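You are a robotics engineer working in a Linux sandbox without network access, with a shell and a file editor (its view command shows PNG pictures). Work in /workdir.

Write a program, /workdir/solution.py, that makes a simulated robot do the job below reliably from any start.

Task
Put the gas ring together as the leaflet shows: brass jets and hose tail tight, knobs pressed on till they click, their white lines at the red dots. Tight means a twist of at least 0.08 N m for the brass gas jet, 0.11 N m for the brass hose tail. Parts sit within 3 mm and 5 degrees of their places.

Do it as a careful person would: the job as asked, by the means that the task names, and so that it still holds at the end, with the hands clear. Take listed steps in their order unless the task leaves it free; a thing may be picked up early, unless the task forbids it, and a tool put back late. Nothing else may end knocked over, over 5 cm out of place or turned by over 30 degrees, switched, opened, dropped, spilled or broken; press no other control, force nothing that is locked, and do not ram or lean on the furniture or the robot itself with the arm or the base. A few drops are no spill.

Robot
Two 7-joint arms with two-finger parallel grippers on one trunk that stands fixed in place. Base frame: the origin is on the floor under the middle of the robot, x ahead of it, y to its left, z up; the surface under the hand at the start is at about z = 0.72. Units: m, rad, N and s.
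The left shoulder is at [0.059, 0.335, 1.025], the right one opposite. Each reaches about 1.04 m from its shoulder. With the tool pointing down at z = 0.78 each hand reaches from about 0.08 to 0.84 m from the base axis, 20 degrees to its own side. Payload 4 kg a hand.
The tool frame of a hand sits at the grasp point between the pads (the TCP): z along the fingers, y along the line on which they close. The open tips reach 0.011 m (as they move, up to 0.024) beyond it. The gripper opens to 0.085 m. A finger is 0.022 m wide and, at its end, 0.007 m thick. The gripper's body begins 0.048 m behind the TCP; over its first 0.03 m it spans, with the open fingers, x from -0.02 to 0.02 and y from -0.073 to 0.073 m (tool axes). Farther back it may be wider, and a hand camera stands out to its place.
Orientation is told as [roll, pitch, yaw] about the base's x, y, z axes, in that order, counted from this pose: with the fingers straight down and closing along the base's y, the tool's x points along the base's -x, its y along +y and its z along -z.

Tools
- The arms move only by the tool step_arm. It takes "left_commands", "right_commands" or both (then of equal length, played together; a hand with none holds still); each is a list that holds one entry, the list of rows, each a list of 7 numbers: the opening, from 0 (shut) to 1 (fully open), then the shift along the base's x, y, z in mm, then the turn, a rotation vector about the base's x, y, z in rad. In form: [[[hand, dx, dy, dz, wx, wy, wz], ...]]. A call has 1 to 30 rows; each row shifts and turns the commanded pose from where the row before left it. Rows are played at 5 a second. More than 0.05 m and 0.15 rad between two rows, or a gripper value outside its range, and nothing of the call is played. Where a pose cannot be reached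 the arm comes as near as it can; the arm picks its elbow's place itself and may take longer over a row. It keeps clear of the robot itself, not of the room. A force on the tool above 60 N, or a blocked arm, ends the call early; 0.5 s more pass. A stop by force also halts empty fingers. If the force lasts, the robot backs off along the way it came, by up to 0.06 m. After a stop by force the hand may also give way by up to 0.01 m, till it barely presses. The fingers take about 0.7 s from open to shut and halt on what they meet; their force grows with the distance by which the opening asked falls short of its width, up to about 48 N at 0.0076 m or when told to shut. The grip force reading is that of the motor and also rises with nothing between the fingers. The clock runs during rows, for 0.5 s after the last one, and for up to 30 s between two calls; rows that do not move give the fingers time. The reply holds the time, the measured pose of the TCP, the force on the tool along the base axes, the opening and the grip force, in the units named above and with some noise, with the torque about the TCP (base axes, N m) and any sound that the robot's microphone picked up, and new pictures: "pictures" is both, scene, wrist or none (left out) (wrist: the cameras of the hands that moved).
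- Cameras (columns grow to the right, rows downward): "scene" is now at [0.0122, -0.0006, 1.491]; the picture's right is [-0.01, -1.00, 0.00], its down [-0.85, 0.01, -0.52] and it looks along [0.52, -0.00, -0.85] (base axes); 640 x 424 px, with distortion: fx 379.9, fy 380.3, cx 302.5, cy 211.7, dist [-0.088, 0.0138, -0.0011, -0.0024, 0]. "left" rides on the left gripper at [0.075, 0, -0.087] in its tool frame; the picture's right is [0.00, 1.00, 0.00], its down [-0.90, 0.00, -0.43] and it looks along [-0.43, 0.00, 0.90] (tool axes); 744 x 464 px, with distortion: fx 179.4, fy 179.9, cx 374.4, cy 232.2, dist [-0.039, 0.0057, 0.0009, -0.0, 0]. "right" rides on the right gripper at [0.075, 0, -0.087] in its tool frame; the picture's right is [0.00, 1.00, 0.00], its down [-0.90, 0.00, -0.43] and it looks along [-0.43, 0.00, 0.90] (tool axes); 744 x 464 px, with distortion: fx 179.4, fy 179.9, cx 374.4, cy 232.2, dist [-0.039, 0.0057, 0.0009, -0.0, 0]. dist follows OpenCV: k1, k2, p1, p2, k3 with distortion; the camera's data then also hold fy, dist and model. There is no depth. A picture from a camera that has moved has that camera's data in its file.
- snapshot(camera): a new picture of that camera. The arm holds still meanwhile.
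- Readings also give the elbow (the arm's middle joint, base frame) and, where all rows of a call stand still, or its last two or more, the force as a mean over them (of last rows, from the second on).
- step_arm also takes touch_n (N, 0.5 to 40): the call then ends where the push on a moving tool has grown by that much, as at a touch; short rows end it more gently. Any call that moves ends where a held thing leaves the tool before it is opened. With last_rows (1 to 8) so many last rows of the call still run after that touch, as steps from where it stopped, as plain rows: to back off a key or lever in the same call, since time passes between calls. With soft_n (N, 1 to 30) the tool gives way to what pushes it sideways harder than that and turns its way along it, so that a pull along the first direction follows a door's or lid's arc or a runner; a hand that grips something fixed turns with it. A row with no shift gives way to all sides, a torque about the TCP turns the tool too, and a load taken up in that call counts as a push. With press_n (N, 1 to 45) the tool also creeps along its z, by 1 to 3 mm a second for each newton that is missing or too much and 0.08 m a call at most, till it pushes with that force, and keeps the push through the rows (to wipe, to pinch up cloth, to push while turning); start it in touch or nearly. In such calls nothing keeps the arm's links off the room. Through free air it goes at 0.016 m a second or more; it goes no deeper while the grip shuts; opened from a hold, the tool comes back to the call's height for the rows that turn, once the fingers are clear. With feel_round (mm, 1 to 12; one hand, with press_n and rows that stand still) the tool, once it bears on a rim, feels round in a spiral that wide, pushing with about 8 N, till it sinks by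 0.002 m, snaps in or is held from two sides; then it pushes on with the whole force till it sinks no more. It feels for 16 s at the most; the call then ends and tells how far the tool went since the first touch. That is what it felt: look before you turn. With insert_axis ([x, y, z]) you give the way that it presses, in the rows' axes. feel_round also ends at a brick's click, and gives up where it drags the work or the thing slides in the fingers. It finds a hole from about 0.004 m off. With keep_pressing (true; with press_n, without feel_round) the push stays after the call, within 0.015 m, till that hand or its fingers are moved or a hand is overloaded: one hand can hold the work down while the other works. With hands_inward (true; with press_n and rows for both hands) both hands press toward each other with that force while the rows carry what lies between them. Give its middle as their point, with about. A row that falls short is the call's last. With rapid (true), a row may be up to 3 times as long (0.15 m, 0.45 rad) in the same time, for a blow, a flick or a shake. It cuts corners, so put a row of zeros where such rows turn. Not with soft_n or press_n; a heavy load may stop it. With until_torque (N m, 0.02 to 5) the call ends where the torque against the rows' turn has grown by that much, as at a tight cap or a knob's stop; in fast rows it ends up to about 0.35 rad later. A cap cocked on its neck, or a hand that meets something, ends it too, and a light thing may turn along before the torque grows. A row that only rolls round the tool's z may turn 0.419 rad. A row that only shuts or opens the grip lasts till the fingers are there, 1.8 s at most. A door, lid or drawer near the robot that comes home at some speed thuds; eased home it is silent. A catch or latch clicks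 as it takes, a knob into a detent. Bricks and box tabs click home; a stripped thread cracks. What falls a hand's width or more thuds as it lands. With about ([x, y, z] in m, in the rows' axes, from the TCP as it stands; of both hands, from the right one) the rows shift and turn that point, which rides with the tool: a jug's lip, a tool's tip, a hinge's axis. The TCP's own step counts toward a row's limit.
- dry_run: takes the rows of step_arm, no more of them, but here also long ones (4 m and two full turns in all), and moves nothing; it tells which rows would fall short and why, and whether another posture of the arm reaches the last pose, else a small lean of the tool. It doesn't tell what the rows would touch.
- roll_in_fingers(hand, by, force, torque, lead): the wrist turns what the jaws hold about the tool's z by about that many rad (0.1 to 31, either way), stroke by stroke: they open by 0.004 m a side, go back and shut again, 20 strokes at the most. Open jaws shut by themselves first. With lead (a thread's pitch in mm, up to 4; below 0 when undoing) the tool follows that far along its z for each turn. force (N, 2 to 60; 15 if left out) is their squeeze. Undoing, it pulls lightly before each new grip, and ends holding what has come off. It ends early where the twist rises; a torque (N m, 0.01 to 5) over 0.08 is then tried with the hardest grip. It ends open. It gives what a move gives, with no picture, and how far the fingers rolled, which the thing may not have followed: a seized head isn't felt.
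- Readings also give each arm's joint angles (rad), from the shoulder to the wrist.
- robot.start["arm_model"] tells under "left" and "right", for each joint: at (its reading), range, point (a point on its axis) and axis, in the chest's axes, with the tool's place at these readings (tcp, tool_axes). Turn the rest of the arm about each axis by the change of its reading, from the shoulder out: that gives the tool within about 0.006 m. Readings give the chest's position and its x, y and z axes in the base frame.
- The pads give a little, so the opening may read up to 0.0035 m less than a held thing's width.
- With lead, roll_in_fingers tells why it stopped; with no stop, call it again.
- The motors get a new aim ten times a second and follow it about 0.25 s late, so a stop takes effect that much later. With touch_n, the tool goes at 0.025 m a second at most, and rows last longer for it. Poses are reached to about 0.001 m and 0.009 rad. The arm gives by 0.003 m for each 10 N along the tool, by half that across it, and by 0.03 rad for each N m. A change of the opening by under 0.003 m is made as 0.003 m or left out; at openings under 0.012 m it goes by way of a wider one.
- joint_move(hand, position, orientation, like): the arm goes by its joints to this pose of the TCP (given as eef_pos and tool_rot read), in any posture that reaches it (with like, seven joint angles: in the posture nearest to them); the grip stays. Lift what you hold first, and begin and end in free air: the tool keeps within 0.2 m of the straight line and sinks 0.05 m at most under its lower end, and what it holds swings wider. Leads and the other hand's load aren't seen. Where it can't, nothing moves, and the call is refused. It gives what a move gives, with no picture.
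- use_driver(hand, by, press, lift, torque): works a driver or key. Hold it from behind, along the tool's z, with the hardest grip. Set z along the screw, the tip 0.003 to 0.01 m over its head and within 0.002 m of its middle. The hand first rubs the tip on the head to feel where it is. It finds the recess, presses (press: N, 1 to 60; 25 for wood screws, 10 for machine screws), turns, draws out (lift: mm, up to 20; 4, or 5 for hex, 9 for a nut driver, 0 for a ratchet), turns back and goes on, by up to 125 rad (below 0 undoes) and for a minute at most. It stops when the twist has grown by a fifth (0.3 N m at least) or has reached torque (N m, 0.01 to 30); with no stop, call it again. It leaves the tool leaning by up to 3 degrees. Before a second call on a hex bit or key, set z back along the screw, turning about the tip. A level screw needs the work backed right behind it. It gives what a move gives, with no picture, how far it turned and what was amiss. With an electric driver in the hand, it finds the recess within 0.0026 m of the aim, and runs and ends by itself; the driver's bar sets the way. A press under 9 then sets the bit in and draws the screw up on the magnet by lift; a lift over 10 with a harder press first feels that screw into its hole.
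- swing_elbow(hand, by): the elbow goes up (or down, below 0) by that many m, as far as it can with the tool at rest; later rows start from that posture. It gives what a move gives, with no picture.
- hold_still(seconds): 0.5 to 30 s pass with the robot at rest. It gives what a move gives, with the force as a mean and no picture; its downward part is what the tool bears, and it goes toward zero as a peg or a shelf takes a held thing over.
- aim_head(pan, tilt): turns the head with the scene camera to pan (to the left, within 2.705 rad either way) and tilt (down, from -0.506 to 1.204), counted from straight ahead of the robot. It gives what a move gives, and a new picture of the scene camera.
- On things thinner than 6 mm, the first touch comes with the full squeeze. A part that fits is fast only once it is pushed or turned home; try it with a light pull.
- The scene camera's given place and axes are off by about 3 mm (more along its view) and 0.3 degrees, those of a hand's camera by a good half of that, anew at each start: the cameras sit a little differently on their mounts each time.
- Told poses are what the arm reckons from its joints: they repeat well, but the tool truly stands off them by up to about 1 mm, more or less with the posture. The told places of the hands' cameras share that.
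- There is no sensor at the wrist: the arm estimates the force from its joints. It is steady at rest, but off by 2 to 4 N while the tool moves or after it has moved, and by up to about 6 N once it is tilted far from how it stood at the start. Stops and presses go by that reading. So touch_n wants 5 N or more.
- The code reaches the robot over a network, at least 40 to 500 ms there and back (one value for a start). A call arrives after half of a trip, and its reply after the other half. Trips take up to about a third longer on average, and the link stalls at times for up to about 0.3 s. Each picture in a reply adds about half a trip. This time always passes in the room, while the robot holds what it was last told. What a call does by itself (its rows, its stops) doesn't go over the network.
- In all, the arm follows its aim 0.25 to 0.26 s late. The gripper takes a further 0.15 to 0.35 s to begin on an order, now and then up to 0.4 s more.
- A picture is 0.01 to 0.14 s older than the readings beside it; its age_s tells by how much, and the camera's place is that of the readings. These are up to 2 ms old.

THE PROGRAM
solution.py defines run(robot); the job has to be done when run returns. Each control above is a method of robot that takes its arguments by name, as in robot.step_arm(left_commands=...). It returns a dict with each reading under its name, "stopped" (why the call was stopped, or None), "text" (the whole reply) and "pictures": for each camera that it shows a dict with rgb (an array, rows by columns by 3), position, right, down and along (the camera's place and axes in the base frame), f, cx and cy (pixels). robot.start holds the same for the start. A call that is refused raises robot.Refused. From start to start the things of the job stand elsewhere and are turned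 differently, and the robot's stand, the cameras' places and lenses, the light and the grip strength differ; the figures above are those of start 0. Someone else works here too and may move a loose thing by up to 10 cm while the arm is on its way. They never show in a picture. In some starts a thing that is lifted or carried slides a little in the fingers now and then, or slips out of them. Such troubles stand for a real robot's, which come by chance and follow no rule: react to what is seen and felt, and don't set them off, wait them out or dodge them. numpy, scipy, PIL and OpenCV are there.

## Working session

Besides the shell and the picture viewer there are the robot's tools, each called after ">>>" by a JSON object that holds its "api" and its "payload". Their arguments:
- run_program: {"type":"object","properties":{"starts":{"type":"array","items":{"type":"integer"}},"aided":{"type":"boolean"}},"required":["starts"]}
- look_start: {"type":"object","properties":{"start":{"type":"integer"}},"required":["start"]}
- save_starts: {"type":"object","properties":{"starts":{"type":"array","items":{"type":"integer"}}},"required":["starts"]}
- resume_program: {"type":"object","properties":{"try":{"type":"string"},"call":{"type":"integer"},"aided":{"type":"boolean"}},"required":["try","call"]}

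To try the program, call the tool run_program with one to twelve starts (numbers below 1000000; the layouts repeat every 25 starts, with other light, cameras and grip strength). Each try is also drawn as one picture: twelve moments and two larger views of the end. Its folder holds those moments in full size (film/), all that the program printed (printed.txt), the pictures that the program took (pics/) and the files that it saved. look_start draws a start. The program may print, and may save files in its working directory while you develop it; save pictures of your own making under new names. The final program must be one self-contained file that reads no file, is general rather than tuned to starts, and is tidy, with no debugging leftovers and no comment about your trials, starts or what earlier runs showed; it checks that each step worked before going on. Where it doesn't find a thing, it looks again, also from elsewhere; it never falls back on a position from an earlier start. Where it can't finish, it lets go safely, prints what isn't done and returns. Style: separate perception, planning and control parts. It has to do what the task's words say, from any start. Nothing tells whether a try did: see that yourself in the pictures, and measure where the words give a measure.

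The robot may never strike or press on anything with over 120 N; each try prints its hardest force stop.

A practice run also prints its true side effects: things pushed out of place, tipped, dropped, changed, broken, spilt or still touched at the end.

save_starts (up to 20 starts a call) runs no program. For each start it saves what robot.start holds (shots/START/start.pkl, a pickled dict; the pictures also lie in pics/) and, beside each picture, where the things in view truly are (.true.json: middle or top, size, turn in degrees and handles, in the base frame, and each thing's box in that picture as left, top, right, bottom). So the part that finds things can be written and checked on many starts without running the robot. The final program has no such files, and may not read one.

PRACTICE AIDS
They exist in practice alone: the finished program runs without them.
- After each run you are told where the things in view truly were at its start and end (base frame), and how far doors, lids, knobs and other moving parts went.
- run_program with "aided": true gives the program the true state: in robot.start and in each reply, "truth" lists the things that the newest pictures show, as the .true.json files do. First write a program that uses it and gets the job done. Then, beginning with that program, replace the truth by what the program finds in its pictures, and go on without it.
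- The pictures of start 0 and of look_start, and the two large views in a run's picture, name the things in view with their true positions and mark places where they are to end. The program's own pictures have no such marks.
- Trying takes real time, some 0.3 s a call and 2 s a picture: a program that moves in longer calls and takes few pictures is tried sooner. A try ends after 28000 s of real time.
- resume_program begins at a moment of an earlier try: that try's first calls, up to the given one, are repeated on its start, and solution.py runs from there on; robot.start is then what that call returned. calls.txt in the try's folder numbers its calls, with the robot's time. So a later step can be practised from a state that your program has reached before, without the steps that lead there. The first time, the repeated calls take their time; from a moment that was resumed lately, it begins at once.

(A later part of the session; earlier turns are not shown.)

```bash
cd /workdir; ls; ls dev; wc -l dev/src/*.py; cat dev/build.sh
```

```text
dev
pics
runs
shots
solution.py
start0
P.py
Q.py
R.py
build.sh
c1.py
collect1.py
collect2.py
drops.py
ed.py
g1.py
hl.sh
hooks.py
k2.py
k3.py
kin.py
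lib0.py
m1.py
m2.py
m3.py
m4.py
mount.py
p1.py
p2.py
p3.py
s1.py
show.sh
src
src_ctx5
src_ctx6
t1.py
t10.py
t11.py
t12.py
t13.py
t14.py
t2.py
t20.py
t21.py
t22.py
t23.py
t24.py
t25.py
t26.py
t27.py
t28.py
t29.py
t3.py
t30.py
t4.py
t5.py
t6.py
t7.py
t8.py
t9.py
tab.py
util.py
v
  413 dev/src/a_model.py
  445 dev/src/b_perception.py
  407 dev/src/c_planning.py
  229 dev/src/d_control.py
  336 dev/src/e_job.py
 1830 total
#!/bin/sh
# build.sh [hooks]
cd /workdir; cat dev/src/*.py > solution.py; [ -n "$1" ] && cat "$@" >> solution.py; python -c "import ast;ast.parse(open('solution.py').read())"; wc -l solution.py
```

```bash
cd /workdir; cat dev/src/a_model.py
```

```text
"""Puts the two-burner table gas ring together in the order of its leaflet.

Model       shapes of the parts, the stove and the gripper; the bench as a height map
Perception  camera calibration, finding the stove and the parts, fitting their outlines
Planning    arm kinematics, grasps, regrasps, viewpoints and free paths
Control     moving, gripping, lowering, pressing and screwing with one arm
Job         the steps of the leaflet, each one checked before the next

Units are m, rad and N unless a name or a comment says mm.
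"""
import contextlib
import functools
import itertools
from dataclasses import dataclass, field, replace

import cv2
import numpy as np
from scipy import ndimage
from scipy.optimize import least_squares
from scipy.spatial.transform import Rotation

# ======================================================================================
# Model
# ======================================================================================

MM = 0.001
X, Y, Z = np.eye(3)
SIDES = {"left": 1, "right": -1}
TOOL_DOWN = np.diag([-1.0, 1.0, -1.0])


def unit(v):
    return v / np.maximum(np.linalg.norm(v, axis=-1, keepdims=True), 1e-12)


def turn(vector):
    """Rotation matrix of a rotation vector."""
    return cv2.Rodrigues(np.asarray(vector, float))[0]


def turn_of(matrix):
    """Rotation vector of a rotation matrix."""
    return Rotation.from_matrix(matrix).as_rotvec()


def angle_between(a, b):
    return np.arctan2(np.linalg.norm(np.cross(a, b)), a @ b)


def swing(a, b):
    """Rotation vector of the shortest turn from direction a to direction b."""
    axis = np.cross(a, b)
    if np.linalg.norm(axis) < 1e-9:
        axis = np.cross(a, X if abs(a[0]) < 0.9 else Y)
    return unit(axis) * angle_between(a, b)


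def heading(angle):
    return np.array([np.cos(angle), np.sin(angle), 0.0])


COMPASS = np.array([heading(k * np.pi / 4) for k in range(8)])


def wrap(angle, period=2 * np.pi):
    return (angle + period / 2) % period - period / 2


def box_points(low, high, step):
    """Points on the faces of a box."""
    axes = [np.linspace(a, b, int(np.ceil((b - a) / step)) + 1) for a, b in zip(low, high)]
    grid = np.stack(np.meshgrid(*axes), -1).reshape(-1, 3)
    return grid[(np.isclose(grid, low) | np.isclose(grid, high)).any(1)]


@dataclass(frozen=True, eq=False)
class Pose:
    """A place p and axes R (as columns)."""
    p: np.ndarray
    R: np.ndarray

    def __matmul__(self, other):
        return Pose(self.p + self.R @ other.p, self.R @ other.R)

    @property
    def z(self):
        return self.R[:, 2]

    @property
    def yaw(self):
        return np.arctan2(self.R[1, 0] - self.R[0, 1], self.R[0, 0] + self.R[1, 1])

    @property
    def tilt(self):
        return angle_between(self.z, Z)

    def inverse(self):
        return Pose(-self.R.T @ self.p, self.R.T)

    def world(self, points):
        return points @ self.R.T + self.p

    def local(self, points):
        return (points - self.p) @ self.R

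    def shifted(self, shift):
        return Pose(self.p + shift, self.R)

    def turned(self, vector, about):
        R = turn(vector)
        return Pose(about + R @ (self.p - about), R @ self.R)


def upright(p, yaw=0.0):
    return Pose(np.asarray(p, float), turn(Z * yaw))


class Shape:
    """A solid made of a turned section and of boxes, all given in mm.

    The section lists (radius, height) corners counter-clockwise; a box is a pair of opposite
    corners. The shape keeps a cloud of surface points and samples of all its edges, each with
    its direction and the normals of the two faces that meet there. `repeat` is the turn about
    the axis after which it looks the same again (None: any turn).
    """
    CELL = 0.25 * MM
    GRAIN = 1.3 * MM

    def __init__(self, name, material, section=(), boxes=(), repeat=None):
        self.name, self.material, self.repeat = name, material, repeat
        self.section = np.reshape(section, (-1, 2)) * MM
        self.boxes = np.sort(np.reshape(boxes, (-1, 2, 3)), 1) * MM
        self.radius, turned_height = self.section.max(0, initial=0)
        self.height = self.boxes[..., 2].max(initial=turned_height)
        self.middle = Z * self.height / 2
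        self.size = np.hypot(np.abs(self.boxes[..., :2]).max(initial=self.radius), self.height / 2)
        self._solid = np.zeros((int(turned_height / self.CELL) + 4, int(self.radius / self.CELL) + 3), np.uint8)
        self._edges, self._cloud = [], []
        if len(self.section):
            self._add_section()
        for low, high in self.boxes:
            self._add_box(low, high)
        self.cloud = np.concatenate(self._cloud)
        _, first = np.unique(np.round(self.cloud / (self.size / 10)), axis=0, return_index=True)
        self.sparse, self.bulk = self.cloud[first], self.cloud.mean(0)
        self.edge, self.along, self.normal_a, self.normal_b = map(np.concatenate, zip(*self._edges))
        self.sharp = (self.normal_a * self.normal_b).sum(1) < np.cos(np.radians(35))

    def _add_section(self):
        cv2.fillPoly(self._solid, [np.round(self.section / self.CELL + (0, 1)).astype(np.int32)], 1)
        step = np.clip(self.radius / 7, 1.6 * MM, 6 * MM)
        following = np.roll(self.section, -1, 0)
        ways = unit(following - self.section)
        normals = ways[:, ::-1] * (1, -1)
        facets, half_facet = np.radians(np.arange(0, 360, 6)), np.radians(3)

        def spun(rz, angles):
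            return np.stack([rz[0] * np.cos(angles), rz[0] * np.sin(angles), np.full(len(angles), rz[1])], 1)

        def circle(radius, spacing):
            return np.linspace(0, 2 * np.pi, max(8, int(2 * np.pi * radius / spacing)), endpoint=False)

        for k, (a, b) in enumerate(zip(self.section, following)):
            length = np.linalg.norm(b - a)
            if a[0] > MM:
                angles = circle(a[0], step)
                self._edges.append((spun(a, angles), spun((1, 0), angles + np.pi / 2),
                                    spun(normals[k - 1], angles), spun(normals[k], angles)))
            if normals[k][0] > 0.3 and a[0] > MM:
                count = max(1, round(length / step))
                for share in (np.arange(count) + 0.5) / count:
                    self._edges.append((spun(a + share * (b - a), facets), spun(ways[k], facets),
                                        spun(normals[k], facets - half_facet), spun(normals[k], facets + half_facet)))
            for point in np.linspace(a, b, int(length / self.GRAIN) + 2):
                self._cloud.append(spun(point, circle(point[0], self.GRAIN)))

    def _add_box(self, low, high):
        self._cloud.append(box_points(low, high, self.GRAIN))
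        for i, side_a, side_b in itertools.product(range(3), (-1, 1), (-1, 1)):
            way, a, b = np.eye(3)[i], side_a * np.eye(3)[i - 1], side_b * np.eye(3)[i - 2]
            count = max(1, round((high - low)[i] / (self.size / 13)))
            shares = ((np.arange(count) + 0.5) / count - 0.5)[:, None]
            points = (low + high) / 2 + (high - low) * (shares * way + (a + b) / 2)
            self._edges.append([np.broadcast_to(v, points.shape) for v in (points, way, a, b)])

    def contains(self, points):
        x, y, z = np.moveaxis(points, -1, 0)
        row = np.clip(z / self.CELL + 1.5, 0, self._solid.shape[0] - 1).astype(int)
        column = np.minimum(np.sqrt(x * x + y * y) / self.CELL + 0.5, self._solid.shape[1] - 1).astype(int)
        inside = self._solid[row, column] > 0
        for low, high in self.boxes:
            inside |= (x > low[0]) & (x < high[0]) & (y > low[1]) & (y < high[1]) & (z > low[2]) & (z < high[2])
        return inside


def four_times(boxes):
    """The boxes and their copies a quarter, a half and three quarters of a turn round z."""
    return [np.array(box) @ turn(Z * k * np.pi / 2).T for k in range(4) for box in boxes]


# The parts, each with z up as it is fitted and its foot at z = 0. The knob's line points along +x.
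JET = Shape("gas jet", "brass", [(3.2, 0), (9.5, 0), (9.5, 13.5), (1.1, 18), (0, 18), (0, 8), (3.2, 8)])
TAIL = Shape("hose tail", "brass", [(4.2, 0), (11, 0), (11, 12.5), (5.2, 16.5), (5.2, 32), (3.8, 36), (0, 36),
                                    (0, 8), (4.2, 8)])
KNOB = Shape("knob", "dark", [(3.5, 0), (16.5, 0), (14.8, 18.8), (0, 20), (0, 9), (3.5, 9)], repeat=2 * np.pi)
DISH = Shape("drip ring", "steel", [(18.6, 0), (39, 0), (50.2, 12.5), (50.2, 15), (46, 15), (37.6, 3.5), (18.6, 3.5)])
THROAT = Shape("burner throat", "dark", [(11.5, 0), (16.5, 0), (16.5, 30), (22.8, 30), (22.8, 33), (15.5, 33),
                                         (15.5, 38), (11.5, 38)])
LARGE_CROWN = Shape("large flame crown", "brass", [(16, 0), (30, 0), (30, 12), (16, 12)])
SMALL_CROWN = Shape("small flame crown", "brass", [(16, 0), (23.5, 0), (23.5, 12), (16, 12)])
LARGE_CAP = Shape("large burner cap", "dark", [(0, 0), (15.5, 0), (15.5, 6), (29, 6), (29, 12.5), (0, 15)])
SMALL_CAP = Shape("small burner cap", "dark", [(0, 0), (15.5, 0), (15.5, 6), (22.5, 6), (22.5, 12.5), (0, 15)])
SUPPORT = Shape("pan support", "dark", [(65.8, 0), (72, 0), (72, 9.5), (65.8, 9.5)],
                four_times([[(66, -3, 9.5), (72, 3, 56)], [(34, -3, 56), (72, 3, 66)]]), repeat=np.pi / 2)

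# The stove's frame lies in the middle of its top plate, x away from the knobs, y to the left.
STOVE_CASE = Shape("stove", "white", boxes=[[(-102, -180, -42), (102, 180, 0)]])
BURNER_POST = Shape("post", "steel", [(0, 0), (18, 0), (18, 4), (11, 4), (11, 14), (3, 14), (3, 21), (0, 21)])
BURNER_RIM = Shape("rim", "white", [(58, 0), (64.5, 0), (64.5, 5.5), (58, 5.5)])
SPINDLE = Shape("spindle", "steel", [(0, 0), (10.5, 0), (10.5, 3), (3.5, 3), (3.5, 12), (0, 12)])
INLET = Shape("inlet", "brass", [(0, 0), (8.5, 0), (8.5, 5), (4, 5), (4, 12), (0, 12)])
BURNER_AT = {side: np.array([24, 97 * sign, 0]) * MM for side, sign in SIDES.items()}
SPINDLE_AT = {side: np.array([-75, 48.5 * sign, 0]) * MM for side, sign in SIDES.items()}
INLET_AT = np.array([80, 0, 0]) * MM
RED_DOTS = np.array([at + 26 * MM * Y for at in SPINDLE_AT.values()])
STOVE_HEIGHT = 42 * MM


@dataclass(frozen=True, eq=False)
class Seat:
    """Where a part belongs: its foot's place and its spin on the stove. A threaded part sits `proud`
    of that till it is screwed down with at least `twist` (N m); one that `clicks` is pressed home."""
    name: str
    shape: Shape
    at: np.ndarray
    spin: float = 0.0
    proud: float = 0.0
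    twist: float = 0.0
    clicks: bool = False

    def pose(self, stove, lift=0.0):
        return stove @ upright(self.at + Z * lift, self.spin)


def on_both(shapes, places, height, **details):
    return [Seat(f"{side} {shape.name}", shape, places[side] + Z * height * MM, **details)
            for side, shape in zip(SIDES, shapes)]


# The leaflet's steps in their order.
SEATS = [Seat("hose tail", TAIL, INLET_AT + Z * 5 * MM, proud=3 * MM, twist=0.11),
         *on_both((JET, JET), BURNER_AT, 14, proud=3 * MM, twist=0.08),
         *on_both((KNOB, KNOB), SPINDLE_AT, 4, spin=np.pi / 2, clicks=True),
         *on_both((DISH, DISH), BURNER_AT, 0),
         *on_both((THROAT, THROAT), BURNER_AT, 4),
         *on_both((LARGE_CROWN, SMALL_CROWN), BURNER_AT, 37),
         *on_both((LARGE_CAP, SMALL_CAP), BURNER_AT, 43),
         *on_both((SUPPORT, SUPPORT), BURNER_AT, 0, spin=np.pi / 4)]

# The board under the stove, the table under the board, and the leaflet that leans behind.
BOARD = Shape("board", "wood", boxes=[[(-145, -440, -10), (145, 440, 0)]])
BOARD_AT = np.array([-38 * MM, 0, -STOVE_HEIGHT])
BOARD_HEIGHT = 10 * MM
TABLE_HALF_WIDTH = 0.6
TABLE_DEPTHS = (-0.185, 0.27)
LEAFLET = Shape("leaflet", "white", boxes=[[(0, -210, 0), (2, 210, 297)]])
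LEAFLET_LEAN = np.radians(26.5)
ROUGH_TABLE_Z = 0.72


@dataclass(eq=False)
class Body:
    """A shape where it was last seen, how well its outline met the views, and those views."""
    shape: Shape
    pose: Pose
    score: float = 1.0
    views: list = field(default_factory=list)

    @property
    def middle(self):
        return self.pose.world(self.shape.middle)


def stove_bodies(stove):
    pieces = [(STOVE_CASE, np.zeros(3)), (INLET, INLET_AT)]
    for side in SIDES:
        pieces += [(BURNER_POST, BURNER_AT[side]), (BURNER_RIM, BURNER_AT[side]), (SPINDLE, SPINDLE_AT[side])]
    return [Body(shape, stove @ upright(at)) for shape, at in pieces]


def tip_reach(width):
    """How far the fingertips stand beyond the TCP at this opening: they swing on their links."""
    return 0.011 + np.sqrt(0.0575 ** 2 - (0.037 - (0.085 - width) / 2) ** 2) - 0.044


def hand_pieces(width):
    """The fingers and the palm as prisms: (half width along x, corners in the tool's y and z)."""
    gap, tip = width / 2, tip_reach(width)
    knuckle = 0.062 + 0.26 * gap
    finger = [(0.011, [(gap, tip), (gap + 0.007, tip), (gap + 0.013, tip - 0.006), (gap + 0.013, tip - 0.04),
                       (gap, tip - 0.04)]),
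              (0.02, [(gap, tip - 0.038), (gap + 0.013, tip - 0.036), (0.022, -0.085), (0.004, -0.085)]),
              (0.014, [(gap + 0.01, tip - 0.034), (gap + 0.03, tip - 0.038), (knuckle, -0.062), (knuckle, -0.1),
                       (0.02, -0.1)])]
    pieces = [(half, np.array(corners) * (sign, 1)) for half, corners in finger for sign in (1, -1)]
    return pieces + [(0.02, np.array([(-0.02, -0.048), (0.02, -0.048), (0.04, -0.075), (-0.04, -0.075)]))]


def prism_points(half, corners, step):
    """Points on the sides of a prism along x."""
    rim = np.concatenate([np.linspace(a, b, int(np.linalg.norm(b - a) / step) + 2)[:-1]
                          for a, b in zip(corners, np.roll(corners, -1, 0))])
    return np.concatenate([np.insert(rim, 0, x, 1) for x in np.linspace(-half, half, int(2 * half / step) + 2)])


@functools.cache
def hand_points(millimetres):
    """Points on the fingers, and on the rest of the hand with its camera, at this opening."""
    pieces = hand_pieces(millimetres * MM)
    rest = [prism_points(*piece, 0.012) for piece in pieces[2:]]
    rest.append(box_points((0.04, -0.025, -0.12), (0.1, 0.025, -0.075), 0.013))
    for radius, z in ((0.04, -0.078), (0.04, -0.095), (0.046, -0.11), (0.046, -0.13), (0.046, -0.15), (0.046, -0.18)):
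        rest.append([radius * heading(angle) + z * Z for angle in np.radians(np.arange(0, 360, 20))])
    return np.concatenate([prism_points(*piece, 0.0045) for piece in pieces[:2]]), np.concatenate(rest)


class Terrain:
    """A height map of everything solid on the bench."""
    CELL = 1.5 * MM
    LOW, HIGH = np.array([0.2, -0.9]), np.array([1.2, 0.9])

    def __init__(self, floor, bodies=()):
        """`floor` is a level, or another terrain to build on."""
        size = np.ceil((self.HIGH - self.LOW) / self.CELL).astype(int)
        self.top = floor.top.copy() if isinstance(floor, Terrain) else np.full(size, floor, np.float32)
        self._grown = {0: self.top}
        for body in bodies:
            points = body.pose.world(body.shape.cloud)
            np.maximum.at(self.top, self._cells(points), points[:, 2].astype(np.float32))

    def _cells(self, points):
        return tuple(np.clip((points[..., k] - self.LOW[k]) / self.CELL, 0, self.top.shape[k] - 1).astype(int)
                     for k in (0, 1))

    def height(self, points, margin=0.0):
        """The highest solid within `margin` of each point's place in plan; with a margin below 0 the lowest."""
        reach = int(round(margin / self.CELL))
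        if reach not in self._grown:
            grow = cv2.dilate if reach > 0 else cv2.erode
            self._grown[reach] = grow(self.top, np.ones((2 * abs(reach) + 1,) * 2, np.uint8))
        return self._grown[reach][self._cells(points)]

    def gap(self, points, margin=0.0):
        """The least height of a set of points (the last but one axis) over the terrain."""
        return (points[..., 2] - self.height(points, margin)).min(-1)

    def shows(self, points, eye):
        """Which points have a free line to the eye."""
        steps = np.geomspace(0.006, 0.12, 16)[:, None]
        return self.gap(points[..., None, :] + steps * unit(eye - points)[..., None, :]) > -2 * MM

    def rest(self, shape, pose):
        """The pose moved up or down till the shape stands on the terrain; it slips past what it only grazes."""
        return pose.shifted(-Z * self.gap(pose.world(shape.sparse), -self.CELL))


class Bench:
    """What is known of the work place: the stove, the board, the leaflet and the parts."""

    def __init__(self, stove):
        self.stove = stove
        self.board = stove @ upright(BOARD_AT)
        self.leaflet = None
        self.loose, self.fitted = [], []
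        self._ground = (None, None)

    @property
    def table_z(self):
        return self.board.p[2] - BOARD_HEIGHT

    @property
    def wall_y(self):
        """The wall stands at the table's left end."""
        return self.board.p[1] + TABLE_HALF_WIDTH

    @property
    def extent(self):
        """Two opposite corners of the stretch of table on which parts may lie."""
        return self.board.p + [(TABLE_DEPTHS[0], -TABLE_HALF_WIDTH, 0), (TABLE_DEPTHS[1], TABLE_HALF_WIDTH, 0)]

    def bears(self, point):
        low, high = self.extent
        return ((low < point) & (point < high))[:2].all()

    def ground(self):
        """The height map of the bench without the parts."""
        layout = (self.stove, self.board, self.leaflet)
        if self._ground[0] != layout:
            bodies = stove_bodies(self.stove) + [Body(BOARD, self.board)]
            bodies += [Body(LEAFLET, self.leaflet)] if self.leaflet else []
            self._ground = (layout, Terrain(self.table_z, bodies))
        return self._ground[1]

    def terrain(self, without=None):
        """The height map of the bench with all parts but one."""
        return Terrain(self.ground(), [body for body in self.loose + self.fitted if body is not without])

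    def move_stove(self, stove):
        """Takes the stove's new pose; what stands on it goes along."""
        for body in self.loose + self.fitted:
            if STOVE_CASE.contains(self.stove.local(body.middle) * (1, 1, 0) - MM * Z):
                body.pose, body.views = stove @ self.stove.inverse() @ body.pose, []
        self.stove = stove
```

```bash
cd /workdir; cat dev/src/b_perception.py
```

```text
# ======================================================================================
# Perception
# ======================================================================================

CAMERA_AT = np.array([0.075, 0.0, -0.087])
# From relative changes of red, green and blue to changes of brightness, yellowness and redness.
COLOUR_AXES = np.float32([[0.3, 0.5, 0.2], [0.9, 0.9, -1.8], [1.5, -1.5, 0.0]]).T
# How a material differs from what lies around it, in brightness and yellowness.
MATERIAL_CONTRAST = {"brass": (0.0, 1.0), "dark": (-0.6, -0.6), "steel": (0.0, -1.0)}
ANY_MOVE = np.eye(6)
FLAT_MOVE = ANY_MOVE[:, [0, 1, 5]]
GOOD_SCORE, FAIR_SCORE, POOR_SCORE = 0.47, 0.4, 0.33
PLUMB_BONUS, SEATED_BONUS = 0.08, 0.12


class View:
    """A picture with the place of its camera. A hand's camera hangs on the tool's reading."""

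    def __init__(self, picture, tool=None, opening=0.0, mount=np.zeros(6)):
        self.colour = cv2.GaussianBlur(np.asarray(picture["rgb"], np.float32)[..., :3], (0, 0), 0.7) + 10
        self.focal = np.array([picture["f"], picture.get("fy", picture["f"])])
        self.centre = np.array([picture["cx"], picture["cy"]])
        self.lens = np.array(picture.get("dist", np.zeros(5)), float)
        u, _, vt = np.linalg.svd(np.array([picture["right"], picture["down"], picture["along"]]).T)
        self.pose = Pose(np.array(picture["position"], float), u @ vt)
        self.told_axes, self.tool = self.pose.R, tool
        self.blind = np.zeros(self.colour.shape[:2], np.uint8)
        if tool is not None:
            self.set_mount(mount)
            for half, corners in hand_pieces(np.clip(opening, 0, 0.085)):
                outline = self.project(tool.world(prism_points(half, corners, 0.01)))
                cv2.fillConvexPoly(self.blind, cv2.convexHull(np.round(outline).astype(np.int32)), 1)
        self.blind[[0, -1]] = self.blind[:, [0, -1]] = 1
        self.blind = cv2.dilate(self.blind, np.ones((7, 7), np.uint8))

    def set_mount(self, mount):
        """Applies a correction of the camera's seat: a shift in tool axes, then a turn."""
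        self.pose = Pose(self.tool.world(CAMERA_AT + mount[:3]), self.told_axes @ turn(mount[3:]))

    def project(self, points):
        x, y, z = np.moveaxis(self.pose.local(points), -1, 0)
        z = np.maximum(z, np.sqrt(x * x + y * y) / 3 + 1e-9)
        x, y = x / z, y / z
        k1, k2, p1, p2, k3 = self.lens
        r2 = x * x + y * y
        scale = 1 + r2 * (k1 + r2 * (k2 + r2 * k3)) + 2 * (p1 * y + p2 * x)
        return np.stack([x * scale + p2 * r2, y * scale + p1 * r2], -1) * self.focal + self.centre

    def sees(self, points, terrain=None):
        """Which points lie in the picture and are hidden neither by the hand nor by the terrain."""
        column, row = np.moveaxis(np.round(self.project(points)).astype(int), -1, 0)
        rows, columns = self.blind.shape
        seen = self.blind[np.clip(row, 0, rows - 1), np.clip(column, 0, columns - 1)] == 0
        return seen if terrain is None else seen & terrain.shows(points, self.pose.p)

    def sample(self, grid):
        """The colours at a two-dimensional array of points."""
        return cv2.remap(self.colour, self.project(grid).astype(np.float32), None, cv2.INTER_LINEAR,
                         borderMode=cv2.BORDER_REPLICATE)

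    def pixel_size(self, points):
        return np.linalg.norm(points - self.pose.p, axis=-1) / self.focal[0]


def level_grid(low, high, z, step):
    x, y = np.meshgrid(np.arange(low[0], high[0], step), np.arange(low[1], high[1], step), indexing="ij")
    return np.dstack([x, y, np.full(x.shape, z)])


def peaks(response, spacing, count):
    """Indices of the strongest local maxima above zero."""
    found = np.argwhere((response == ndimage.maximum_filter(response, spacing)) & (response > 0))
    return [tuple(k) for k in sorted(found, key=lambda k: -response[tuple(k)])[:count]]


# ---------------------------------------------------------------- the stove and its red dots

def red_dots(view, low, high, z, count=6):
    """Small red spots on white that lie on the level z within a rectangle."""
    step = 0.5 * MM if max(np.subtract(high, low)[:2]) < 0.1 else 1.5 * MM
    grid = level_grid(low, high, z, step)
    colour = view.sample(grid)
    red = (colour[..., 0] - colour[..., 1]) / ndimage.gaussian_filter(colour[..., 1], 5 * MM / step)
    spot, around = ndimage.gaussian_filter(red, 1.5 * MM / step), ndimage.gaussian_filter(red, 6 * MM / step)
    dots = []
    for k in peaks((spot - around - 0.04) * view.sees(grid), int(10 * MM / step), count):
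        centre = grid[k]
        for _ in range(2):
            patch = level_grid(centre - 8.5 * MM, centre + 8.6 * MM, z, 0.5 * MM)
            distance, rgb = np.linalg.norm(patch - centre, axis=2), view.sample(patch)
            rim = rgb[np.abs(distance - 7.5 * MM) < MM]
            white = np.median(rim, 0)
            weight = rgb[..., 0] / white[0] - rgb[..., 1] / white[1]
            weight = np.clip(weight - 0.3 * weight.max(), 0, None) * (distance < 7 * MM) + 1e-9
            centre = np.tensordot(weight, patch, 2) / weight.sum()
        plain = white[2] > 0.72 * white[0] and np.percentile(rim[:, 1], 25) > 0.5 * white[1]
        if plain and view.sees(patch[distance < 5 * MM]).all():
            dots.append(centre)
    return dots


def stove_from_dots(left, right):
    yaw = np.arctan2(right[0] - left[0], left[1] - right[1])
    return upright((left + right) / 2 - turn(Z * yaw) @ RED_DOTS.mean(0), yaw)


def find_stove(views, z):
    """The stove's pose from its pair of red dots anywhere on the bench, or None."""
    spacing, poses = np.linalg.norm(RED_DOTS[0] - RED_DOTS[1]), []
    for view in views:
        dots = red_dots(view, view.pose.p - 0.35, view.pose.p + 0.35, z, 12)
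        poses += [stove_from_dots(a, b) for a, b in itertools.permutations(dots, 2)
                  if a[1] - b[1] > spacing / 2 and abs(np.linalg.norm(a - b) - spacing) < 0.006]
    if not poses:
        return None
    return max(poses, key=lambda pose: sum(np.linalg.norm(pose.p - other.p) < 0.015 for other in poses))


def dot_near(view, place, reach=0.012):
    dots = red_dots(view, place - reach, place + reach, place[2], 1)
    return dots[0] if dots else None


def dots_in(views, stove, terrain):
    """Where the two red dots are in the views that ought to show them well; None for one that isn't there."""
    return [[dot_near(view, place) for view in views
             if view.sees(place + 0.008 * COMPASS, terrain).all() and view.pixel_size(place) < 1.3 * MM]
            for place in stove.world(RED_DOTS)]


def dots_in_place(views, stove, terrain):
    """Whether the red dots are where they belong, as far as the views show them."""
    return all(not dots or any(dot is not None and np.linalg.norm(dot - place) < 2 * MM for dot in dots)
               for dots, place in zip(dots_in(views, stove, terrain), stove.world(RED_DOTS)))


def measure_stove(views, stove):
    """The stove's pose from a close view of each of its dots, or None."""
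    dots = [dot_near(view, place, 0.02) for view, place in zip(views, stove.world(RED_DOTS))]
    if len(dots) < 2 or any(dot is None for dot in dots):
        return None
    stove = stove_from_dots(*dots)
    return stove if np.abs(stove.world(RED_DOTS) - dots).max() < 1.5 * MM else None


def calibrate(views, stove):
    """A hand camera's seat, and the stove's pose as that arm sees it, from views of the dots."""
    places = stove.world(RED_DOTS)
    sightings = [(view, k, dot_near(view, places[k])) for view in views for k in (0, 1)]
    sightings = [(view, k, view.project(dot)) for view, k, dot in sightings if dot is not None]
    if len(sightings) < 6:
        return None

    def dots_of(x):
        return upright(stove.p + x[6:9] * MM, stove.yaw + x[9] * 0.01)

    def misses(x):
        for view in views:
            view.set_mount(x[:6] * MM)
        dots = dots_of(x).world(RED_DOTS)
        pixels = [(view.project(dots[k]) - pixel) / 0.2 for view, k, pixel in sightings]
        return np.concatenate(pixels + [x[:3] / 1.2, x[3:6] / 2])

    solution = least_squares(misses, np.zeros(10), loss="soft_l1").x
    misses(solution)
    return solution[:6] * MM, dots_of(solution)


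# ---------------------------------------------------------------- outlines

def outline(shape, pose, view, terrain):
    """The edge samples that a view shows: points, outward normals, and which bound the silhouette."""
    rays = pose.local(view.pose.p) - shape.edge
    front_a, front_b = (shape.normal_a * rays).sum(1) > 0, (shape.normal_b * rays).sum(1) > 0
    k = np.flatnonzero((front_a != front_b) | (front_a & shape.sharp))
    rays, outward = unit(rays[k]), unit(shape.normal_a[k] + shape.normal_b[k])
    normals = unit(np.cross(shape.along[k], rays))
    normals *= np.sign((normals * outward).sum(1))[:, None]
    start = (shape.edge[k] + 0.5 * MM * outward)[:, None]
    along_ray = np.linspace(MM, 2 * shape.size, 24)[:, None] * rays[:, None]
    points = pose.world(shape.edge[k])
    shown = ~shape.contains(start + along_ray).any(1) & view.sees(points, terrain)
    outer = (front_a != front_b)[k] & ~shape.contains(start - along_ray).any(1)
    return points[shown], normals[shown] @ pose.R.T, outer[shown]


def edge_profiles(shape, pose, view, terrain, span):
    """How likely the picture has the shape's edge at each offset across each outline sample."""
    points, normals, outer = outline(shape, pose, view, terrain)
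    if len(points) < 4:
        return None
    pixel = view.pixel_size(points)
    offsets = np.maximum(1.6 * span, 3 * pixel)[:, None] * np.linspace(-1, 1, 25)
    colour = view.sample(points[:, None] + offsets[..., None] * normals[:, None])
    colour = (colour / colour.mean(1, keepdims=True)) @ COLOUR_AXES
    slope = (colour[:, 2:] - colour[:, :-2]) * (pixel / (offsets[:, 2] - offsets[:, 0]))[:, None, None]
    if shape.material in MATERIAL_CONTRAST:
        wrong_way = (slope[..., :2] * MATERIAL_CONTRAST[shape.material] > 0) & outer[:, None, None]
        slope[..., :2] *= np.where(wrong_way, 0.35, 1)
    strength = np.linalg.norm(slope, axis=2) + 1e-6
    likely = (strength / strength.max(1, keepdims=True)) ** 4 * strength / (strength + 0.05)
    return points, normals, outer, pixel, offsets[:, 1:-1], likely


def fit(shape, pose, views, terrain=None, moves=ANY_MOVE, spans=(6, 3, 1.5, 1)):
    """Moves the shape till its outlines lie on the edges in all views. Spans are search widths in mm."""
    score = 0.0
    for span in np.array(spans) * MM:
        found = [p for p in (edge_profiles(shape, pose, view, terrain, span) for view in views) if p]
        if not found:
            return Body(shape, pose, 0.0)
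        points, normals, outer, pixel, offsets, likely = map(np.concatenate, zip(*found))
        middle = pose.world(shape.middle)
        effect = np.hstack([normals, np.cross(points - middle, normals) / shape.size]) @ moves
        trust = np.where(outer, 1, 0.5) * (MM / pixel) ** 2
        step = np.zeros(moves.shape[1])
        for narrowing in (1, 0.8, 0.6, 0.5):
            width = np.maximum(span * narrowing, 0.7 * pixel)[:, None]
            pull = likely * np.exp(-0.5 * ((offsets - (effect @ step)[:, None]) / width) ** 2) + 1e-12
            wanted, weight = (pull * offsets).sum(1) / pull.sum(1), trust * pull.max(1)
            normal = effect.T @ (effect * weight[:, None]) + 0.002 * weight.sum() * np.eye(len(step))
            step = np.linalg.solve(normal, effect.T @ (weight * wanted))
        step = moves @ step
        pose = pose.turned(step[3:] / shape.size, middle).shifted(step[:3])
        counted = np.where(outer, 1, 0.3)
        score = (counted * pull.max(1)).sum() / (counted.sum() + 10)
    return Body(shape, pose, score)


def best_views(shape, pose, views, terrain, count):
    """The views that show most of a shape from nearest."""
    points = pose.world(shape.sparse[::len(shape.sparse) // 40])
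    worth = [view.sees(points, terrain).mean() ** 2 / view.pixel_size(pose.p) for view in views]
    return [views[k] for k in np.argsort(worth)[::-1][:count] if worth[k] > 0.1 * max(worth)]


def line_turn(pose, views):
    """How far the knob's white line is turned from the pose's x axis, from its course over the knob's top."""
    along, across = np.meshgrid(np.linspace(4, 12, 12) * MM, np.linspace(-3.5, 3.5, 29) * MM, indexing="ij")
    grid = pose.world(np.dstack([along, across, np.full(along.shape, 20.3 * MM)]))
    slopes, trust = [0.0], [1e-6]
    for view in views:
        if view.sees(grid).all() and unit(view.pose.p - grid[0, 0]) @ pose.z > 0.6:
            brightness = view.sample(grid).mean(2)
            dark, white = np.percentile(brightness, (20, 100), axis=1)[..., None]
            weight = np.clip(brightness - (0.65 * dark + 0.35 * white), 1e-6, None)
            slopes.append(np.polyfit(along[:, 0], np.average(across, 1, weight), 1)[0])
            trust.append((MM / view.pixel_size(pose.p)) ** 4)
    return np.average(slopes, weights=trust)


def with_spin(shape, pose, views):
    """The pose turned about its axis so that the knob's white line or the support's arms match."""
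    if shape is KNOB:
        marks, sign = np.linspace((0.004, 0, 0.0202), (0.013, 0, 0.0196), 10), 1
    elif shape is SUPPORT:
        marks, sign = np.concatenate([np.linspace(*box, 8) for box in shape.boxes]), -1
    else:
        return pose
    angles = np.arange(0, shape.repeat, np.radians(1))
    grid = pose.world(np.array([marks @ turn(Z * angle).T for angle in angles]))
    total, weight = np.zeros(len(angles)), np.full(len(angles), 1e-9)
    for view in views:
        brightness = np.log(view.sample(grid).mean(2))
        shown = view.sees(grid) / view.pixel_size(pose.p) ** 2
        total += (shown * (brightness - np.median(brightness, 0))).sum(1)
        weight += shown.sum(1)
    match = sign * total / weight
    match -= ndimage.gaussian_filter1d(match, 25, mode="wrap")
    match = ndimage.gaussian_filter1d(match, 4 if shape is KNOB else 2, mode="wrap")
    pose = pose @ upright(np.zeros(3), angles[match.argmax()])
    return pose @ upright(np.zeros(3), line_turn(pose, views)) if shape is KNOB else pose


def bore_agrees(pose, views):
    """Whether a jet shows a dark bore at its foot and none at its top, in the views that face one of its ends."""
    face, votes = level_grid((-0.0045,) * 2, (0.005,) * 2, 0, MM), 0
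    for view in views:
        facing = unit(view.pose.p - pose.p) @ pose.z
        grid = pose.world(face + Z * 0.0135 * (facing > 0))
        if abs(facing) > 0.6 and view.sees(grid).all():
            brightness = view.sample(grid).mean(2)
            bore = (brightness < 0.62 * np.percentile(brightness, 70)).mean() > 0.14
            votes += 1 if bore == (facing < 0) else -1
    return votes >= 0


def footing(body, terrain):
    """1 for a part at rest on the terrain; less where it is sunk in, or would fall or rock lower."""
    bulk = body.pose.world(body.shape.bulk)
    rocked = [body.pose.turned(way * tilt, bulk) for way in COMPASS for tilt in (0, 0.12, 0.25)]
    points = np.array([pose.world(body.shape.sparse) for pose in rocked])
    afloat = max(terrain.gap(points).max() - 1.5 * MM, 0)
    return np.exp(-afloat / 0.008) * (points[0, :, 2] - terrain.height(points[0], -terrain.CELL) > -3 * MM).mean()


def measure(shape, pose, all_views, terrain, seated=False):
    """Fits a shape finely. It is taken to stand plumb, on the terrain or in its seat, if that fits nearly as well."""
    views = best_views(shape, pose, all_views, terrain, 6)
    body = fit(shape, with_spin(shape, pose, views), views, terrain, spans=(4, 2, 1, 1))
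    plumb = body.pose.turned(swing(body.pose.z, Z * np.sign(body.pose.z[2])), body.middle)
    if seated:
        plumb = upright(pose.p, plumb.yaw)
    else:
        body.score *= footing(body, terrain)
        plumb = terrain.rest(shape, plumb)
    if seated or abs(body.pose.z[2]) > np.cos(np.radians(16)):
        flat = fit(shape, plumb, views, terrain, FLAT_MOVE, spans=(3, 1.5, 1))
        if flat.score > body.score - (SEATED_BONUS if seated else PLUMB_BONUS):
            body = flat
    right_way = shape is not JET or bore_agrees(body.pose, views)
    return Body(shape, with_spin(shape, body.pose, views), body.score * (1 if right_way else 0.5), views)


def confirm(body, view, terrain):
    """The body measured anew with one more close view, or None if that view doesn't show it there."""
    shape = body.shape
    seen = fit(shape, body.pose, [view], terrain, FLAT_MOVE, spans=(4, 2, 1, 1))
    if seen.score < POOR_SCORE or np.linalg.norm(np.cross(seen.middle - body.middle, unit(body.middle - view.pose.p))) > 0.004:
        return None
    views = body.views + [view]
    if abs(body.pose.z[2]) > 0.9999:
        return Body(shape, with_spin(shape, seen.pose, views), seen.score, views)
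    return measure(shape, body.pose, views, terrain)


# ---------------------------------------------------------------- finding parts

def contrast_map(views, grid, terrain):
    """Brightness and yellowness on a level, against the surroundings, averaged over the views."""
    total, weight = np.zeros(grid.shape[:2] + (2,)), np.full(grid.shape[:2], 1e-9)
    for view in views:
        pixel = view.pixel_size(grid)
        shown = view.sees(grid) & (pixel < 2.6 * MM) & (terrain.height(grid) < grid[..., 2])
        shown[shown] = terrain.shows(grid[shown], view.pose.p)
        if shown.sum() < 100:
            continue
        colour = np.log(view.sample(grid)) @ COLOUR_AXES[:, :2]
        plain = shown.astype(np.float32)
        for _ in range(2):
            around = cv2.blur(colour * plain[..., None], (55, 55)) / (cv2.blur(plain, (55, 55))[..., None] + 1e-6)
            plain = (shown / (1 + ((colour - around) ** 2).sum(2) / 0.1)).astype(np.float32)
        share = shown / (pixel / MM) ** 3
        total += share[..., None] * np.clip(colour - around, -1, 1)
        weight += share
    return total / (weight[..., None] + 0.02)


def likely_places(shape, contrast, grid):
    """How well and where the shape's ground plan matches the contrast of its material."""
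    step = grid[1, 0, 0] - grid[0, 0, 0]
    reach = int((shape.radius + 0.012) / step)
    radius = np.hypot(*np.mgrid[-reach:reach + 1, -reach:reach + 1]) * step
    hole = shape.section[:, 0].min() if shape.radius > 1.5 * shape.height or shape is SUPPORT else 0
    inside = (radius >= hole) & (radius <= shape.radius)
    outside = ~inside & (radius < shape.radius + 0.012) & (radius > hole - 0.012)
    kernel = inside / inside.sum() - outside / outside.sum()
    response = cv2.filter2D(contrast @ MATERIAL_CONTRAST[shape.material], -1, kernel)
    return [(response[k], grid[k]) for k in peaks(response - 0.03, int(0.018 / step), 25)]


def likely_stances(shape, uneven):
    """Ways in which a part may stand: upright, propped up, lying, upside down or, on uneven ground, leaning."""
    tall = shape.height > shape.radius
    tilts = [(0, 1), (8 if shape is SUPPORT else 20, 6)]
    tilts += [(100 if shape is TAIL else 85, 12)] if tall else []
    tilts += [(180, 1)] if shape not in (LARGE_CROWN, SMALL_CROWN) else []
    if uneven:
        tilts += [(tilt, 10) for tilt in ((50, 140) if tall else (22, 37) if shape is SUPPORT else (35, 55))]
    return [turn(heading(2 * np.pi * k / count) * np.radians(tilt)) for tilt, count in tilts for k in range(count)]


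def recognise(shape, place, views, terrain):
    """The best pose of a shape with its bulk near `place`, from all stances."""
    near = best_views(shape, terrain.rest(shape, upright(place)), views, terrain, 3)
    uneven = np.ptp(terrain.height(place + COMPASS[:, None] * shape.size * np.linspace(0.2, 1.2, 9)[:, None])) > 0.004
    trials, distinct = [], []
    for spans in [(8, 4), (4, 2)] if uneven or shape.height > shape.radius else [(7, 3)]:
        for R in likely_stances(shape, uneven):
            poses = [terrain.rest(shape, Pose(place + shift - R @ shape.bulk, R)) for shift in (0 * X, *COMPASS * 0.004)]
            pose = min(poses, key=lambda pose: pose.p[2] + 0.5 * np.linalg.norm((pose.p - poses[0].p)[:2]))
            trials.append(fit(shape, with_spin(shape, pose, near), near, terrain, spans=spans))
        trials.sort(key=lambda body: -body.score)
        place = trials[0].pose.world(shape.bulk)
    for body in trials:
        if all(np.linalg.norm(body.pose.z - other.z) > 0.3 or np.linalg.norm(body.pose.p - other.p) > 0.006
               for other in distinct):
            distinct.append(body.pose)
    return max((measure(shape, pose, views, terrain) for pose in distinct[:6]), key=lambda body: body.score)


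def find_parts(shapes, views, bench, grids, tries):
    """Those of the listed shapes that the views show on the grids, beside the known parts; the large ones first."""
    terrain, found = bench.terrain(), []
    maps = [(contrast_map(views, grid, terrain), grid) for grid in grids]

    def taken(shape, place):
        return any(np.linalg.norm((body.middle - place)[:2]) < (1.3 if body.shape is shape else 0.7) * min(body.shape.radius, 0.035)
                   for body in bench.loose + [body for body in bench.fitted if body.shape is shape] + found)

    for shape in sorted(set(shapes), key=lambda shape: -shape.size):
        missing = shapes.count(shape)
        places = sorted((spot for layer in maps for spot in likely_places(shape, *layer)), key=lambda spot: -spot[0])
        places = [place for _, place in places if not taken(shape, place)][:missing + tries]
        for body in sorted((recognise(shape, place, views, terrain) for place in places), key=lambda body: -body.score):
            if missing and body.score > POOR_SCORE and bench.bears(body.middle) and not taken(shape, body.middle):
                found.append(body)
                missing -= 1
        terrain = Terrain(terrain, [body for body in found if body.shape is shape])
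    return found


def search_grids(bench, centre, reach):
    """Levels just over the board and over the stove's top, as far as they lie within reach of a place."""
    grids = []
    for low, high in (bench.extent, bench.stove.p + STOVE_CASE.boxes[0] * (1, 1, 0)):
        low, high, z = np.maximum(low - 0.02, centre - reach), np.minimum(high + 0.02, centre + reach), low[2] + 0.01
        if min((high - low)[:2]) > 0.03:
            grids.append(level_grid(low, high, z, 2 * MM))
    return grids


def find_board(views, bench):
    terrain = Terrain(bench.table_z, stove_bodies(bench.stove))
    body = fit(BOARD, bench.board, views, terrain, FLAT_MOVE, spans=(12, 6, 3, 2))
    return body.pose if body.score > 0.3 else bench.board


def find_leaflet(views, bench):
    """The leaflet's pose, from where its paper begins on the wood behind the board; or None."""
    step, half_width = 3 * MM, LEAFLET.boxes[0, 1, 1]
    grid = level_grid(bench.board.p + (0.12, -0.5, 0), bench.board.p + (0.45, 0.5, 0), bench.table_z + MM, step)
    paper = -contrast_map(views, grid, bench.terrain())[..., 1]
    offsets = np.dstack(np.mgrid[-55:56, -80:81]) * step
    matches = []
    for yaw in np.radians(np.arange(-30, 31, 1.5)):
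        depth, across = np.moveaxis(offsets @ turn(Z * yaw)[:2, :2], -1, 0)
        outside = np.maximum(-depth, np.abs(across) - half_width)
        kernel = -np.sign(outside) * (np.abs(outside) < 0.015) * (depth < 0.05)
        response = cv2.filter2D(paper, -1, kernel / np.abs(kernel).sum(), borderType=cv2.BORDER_CONSTANT)
        matches.append((response.max(), grid.reshape(-1, 3)[response.argmax()], yaw))
    strength, place, yaw = max(matches, key=lambda match: match[0])
    return upright(place, yaw) @ Pose(np.zeros(3), turn(Y * LEAFLET_LEAN)) if strength > 0.05 else None
```

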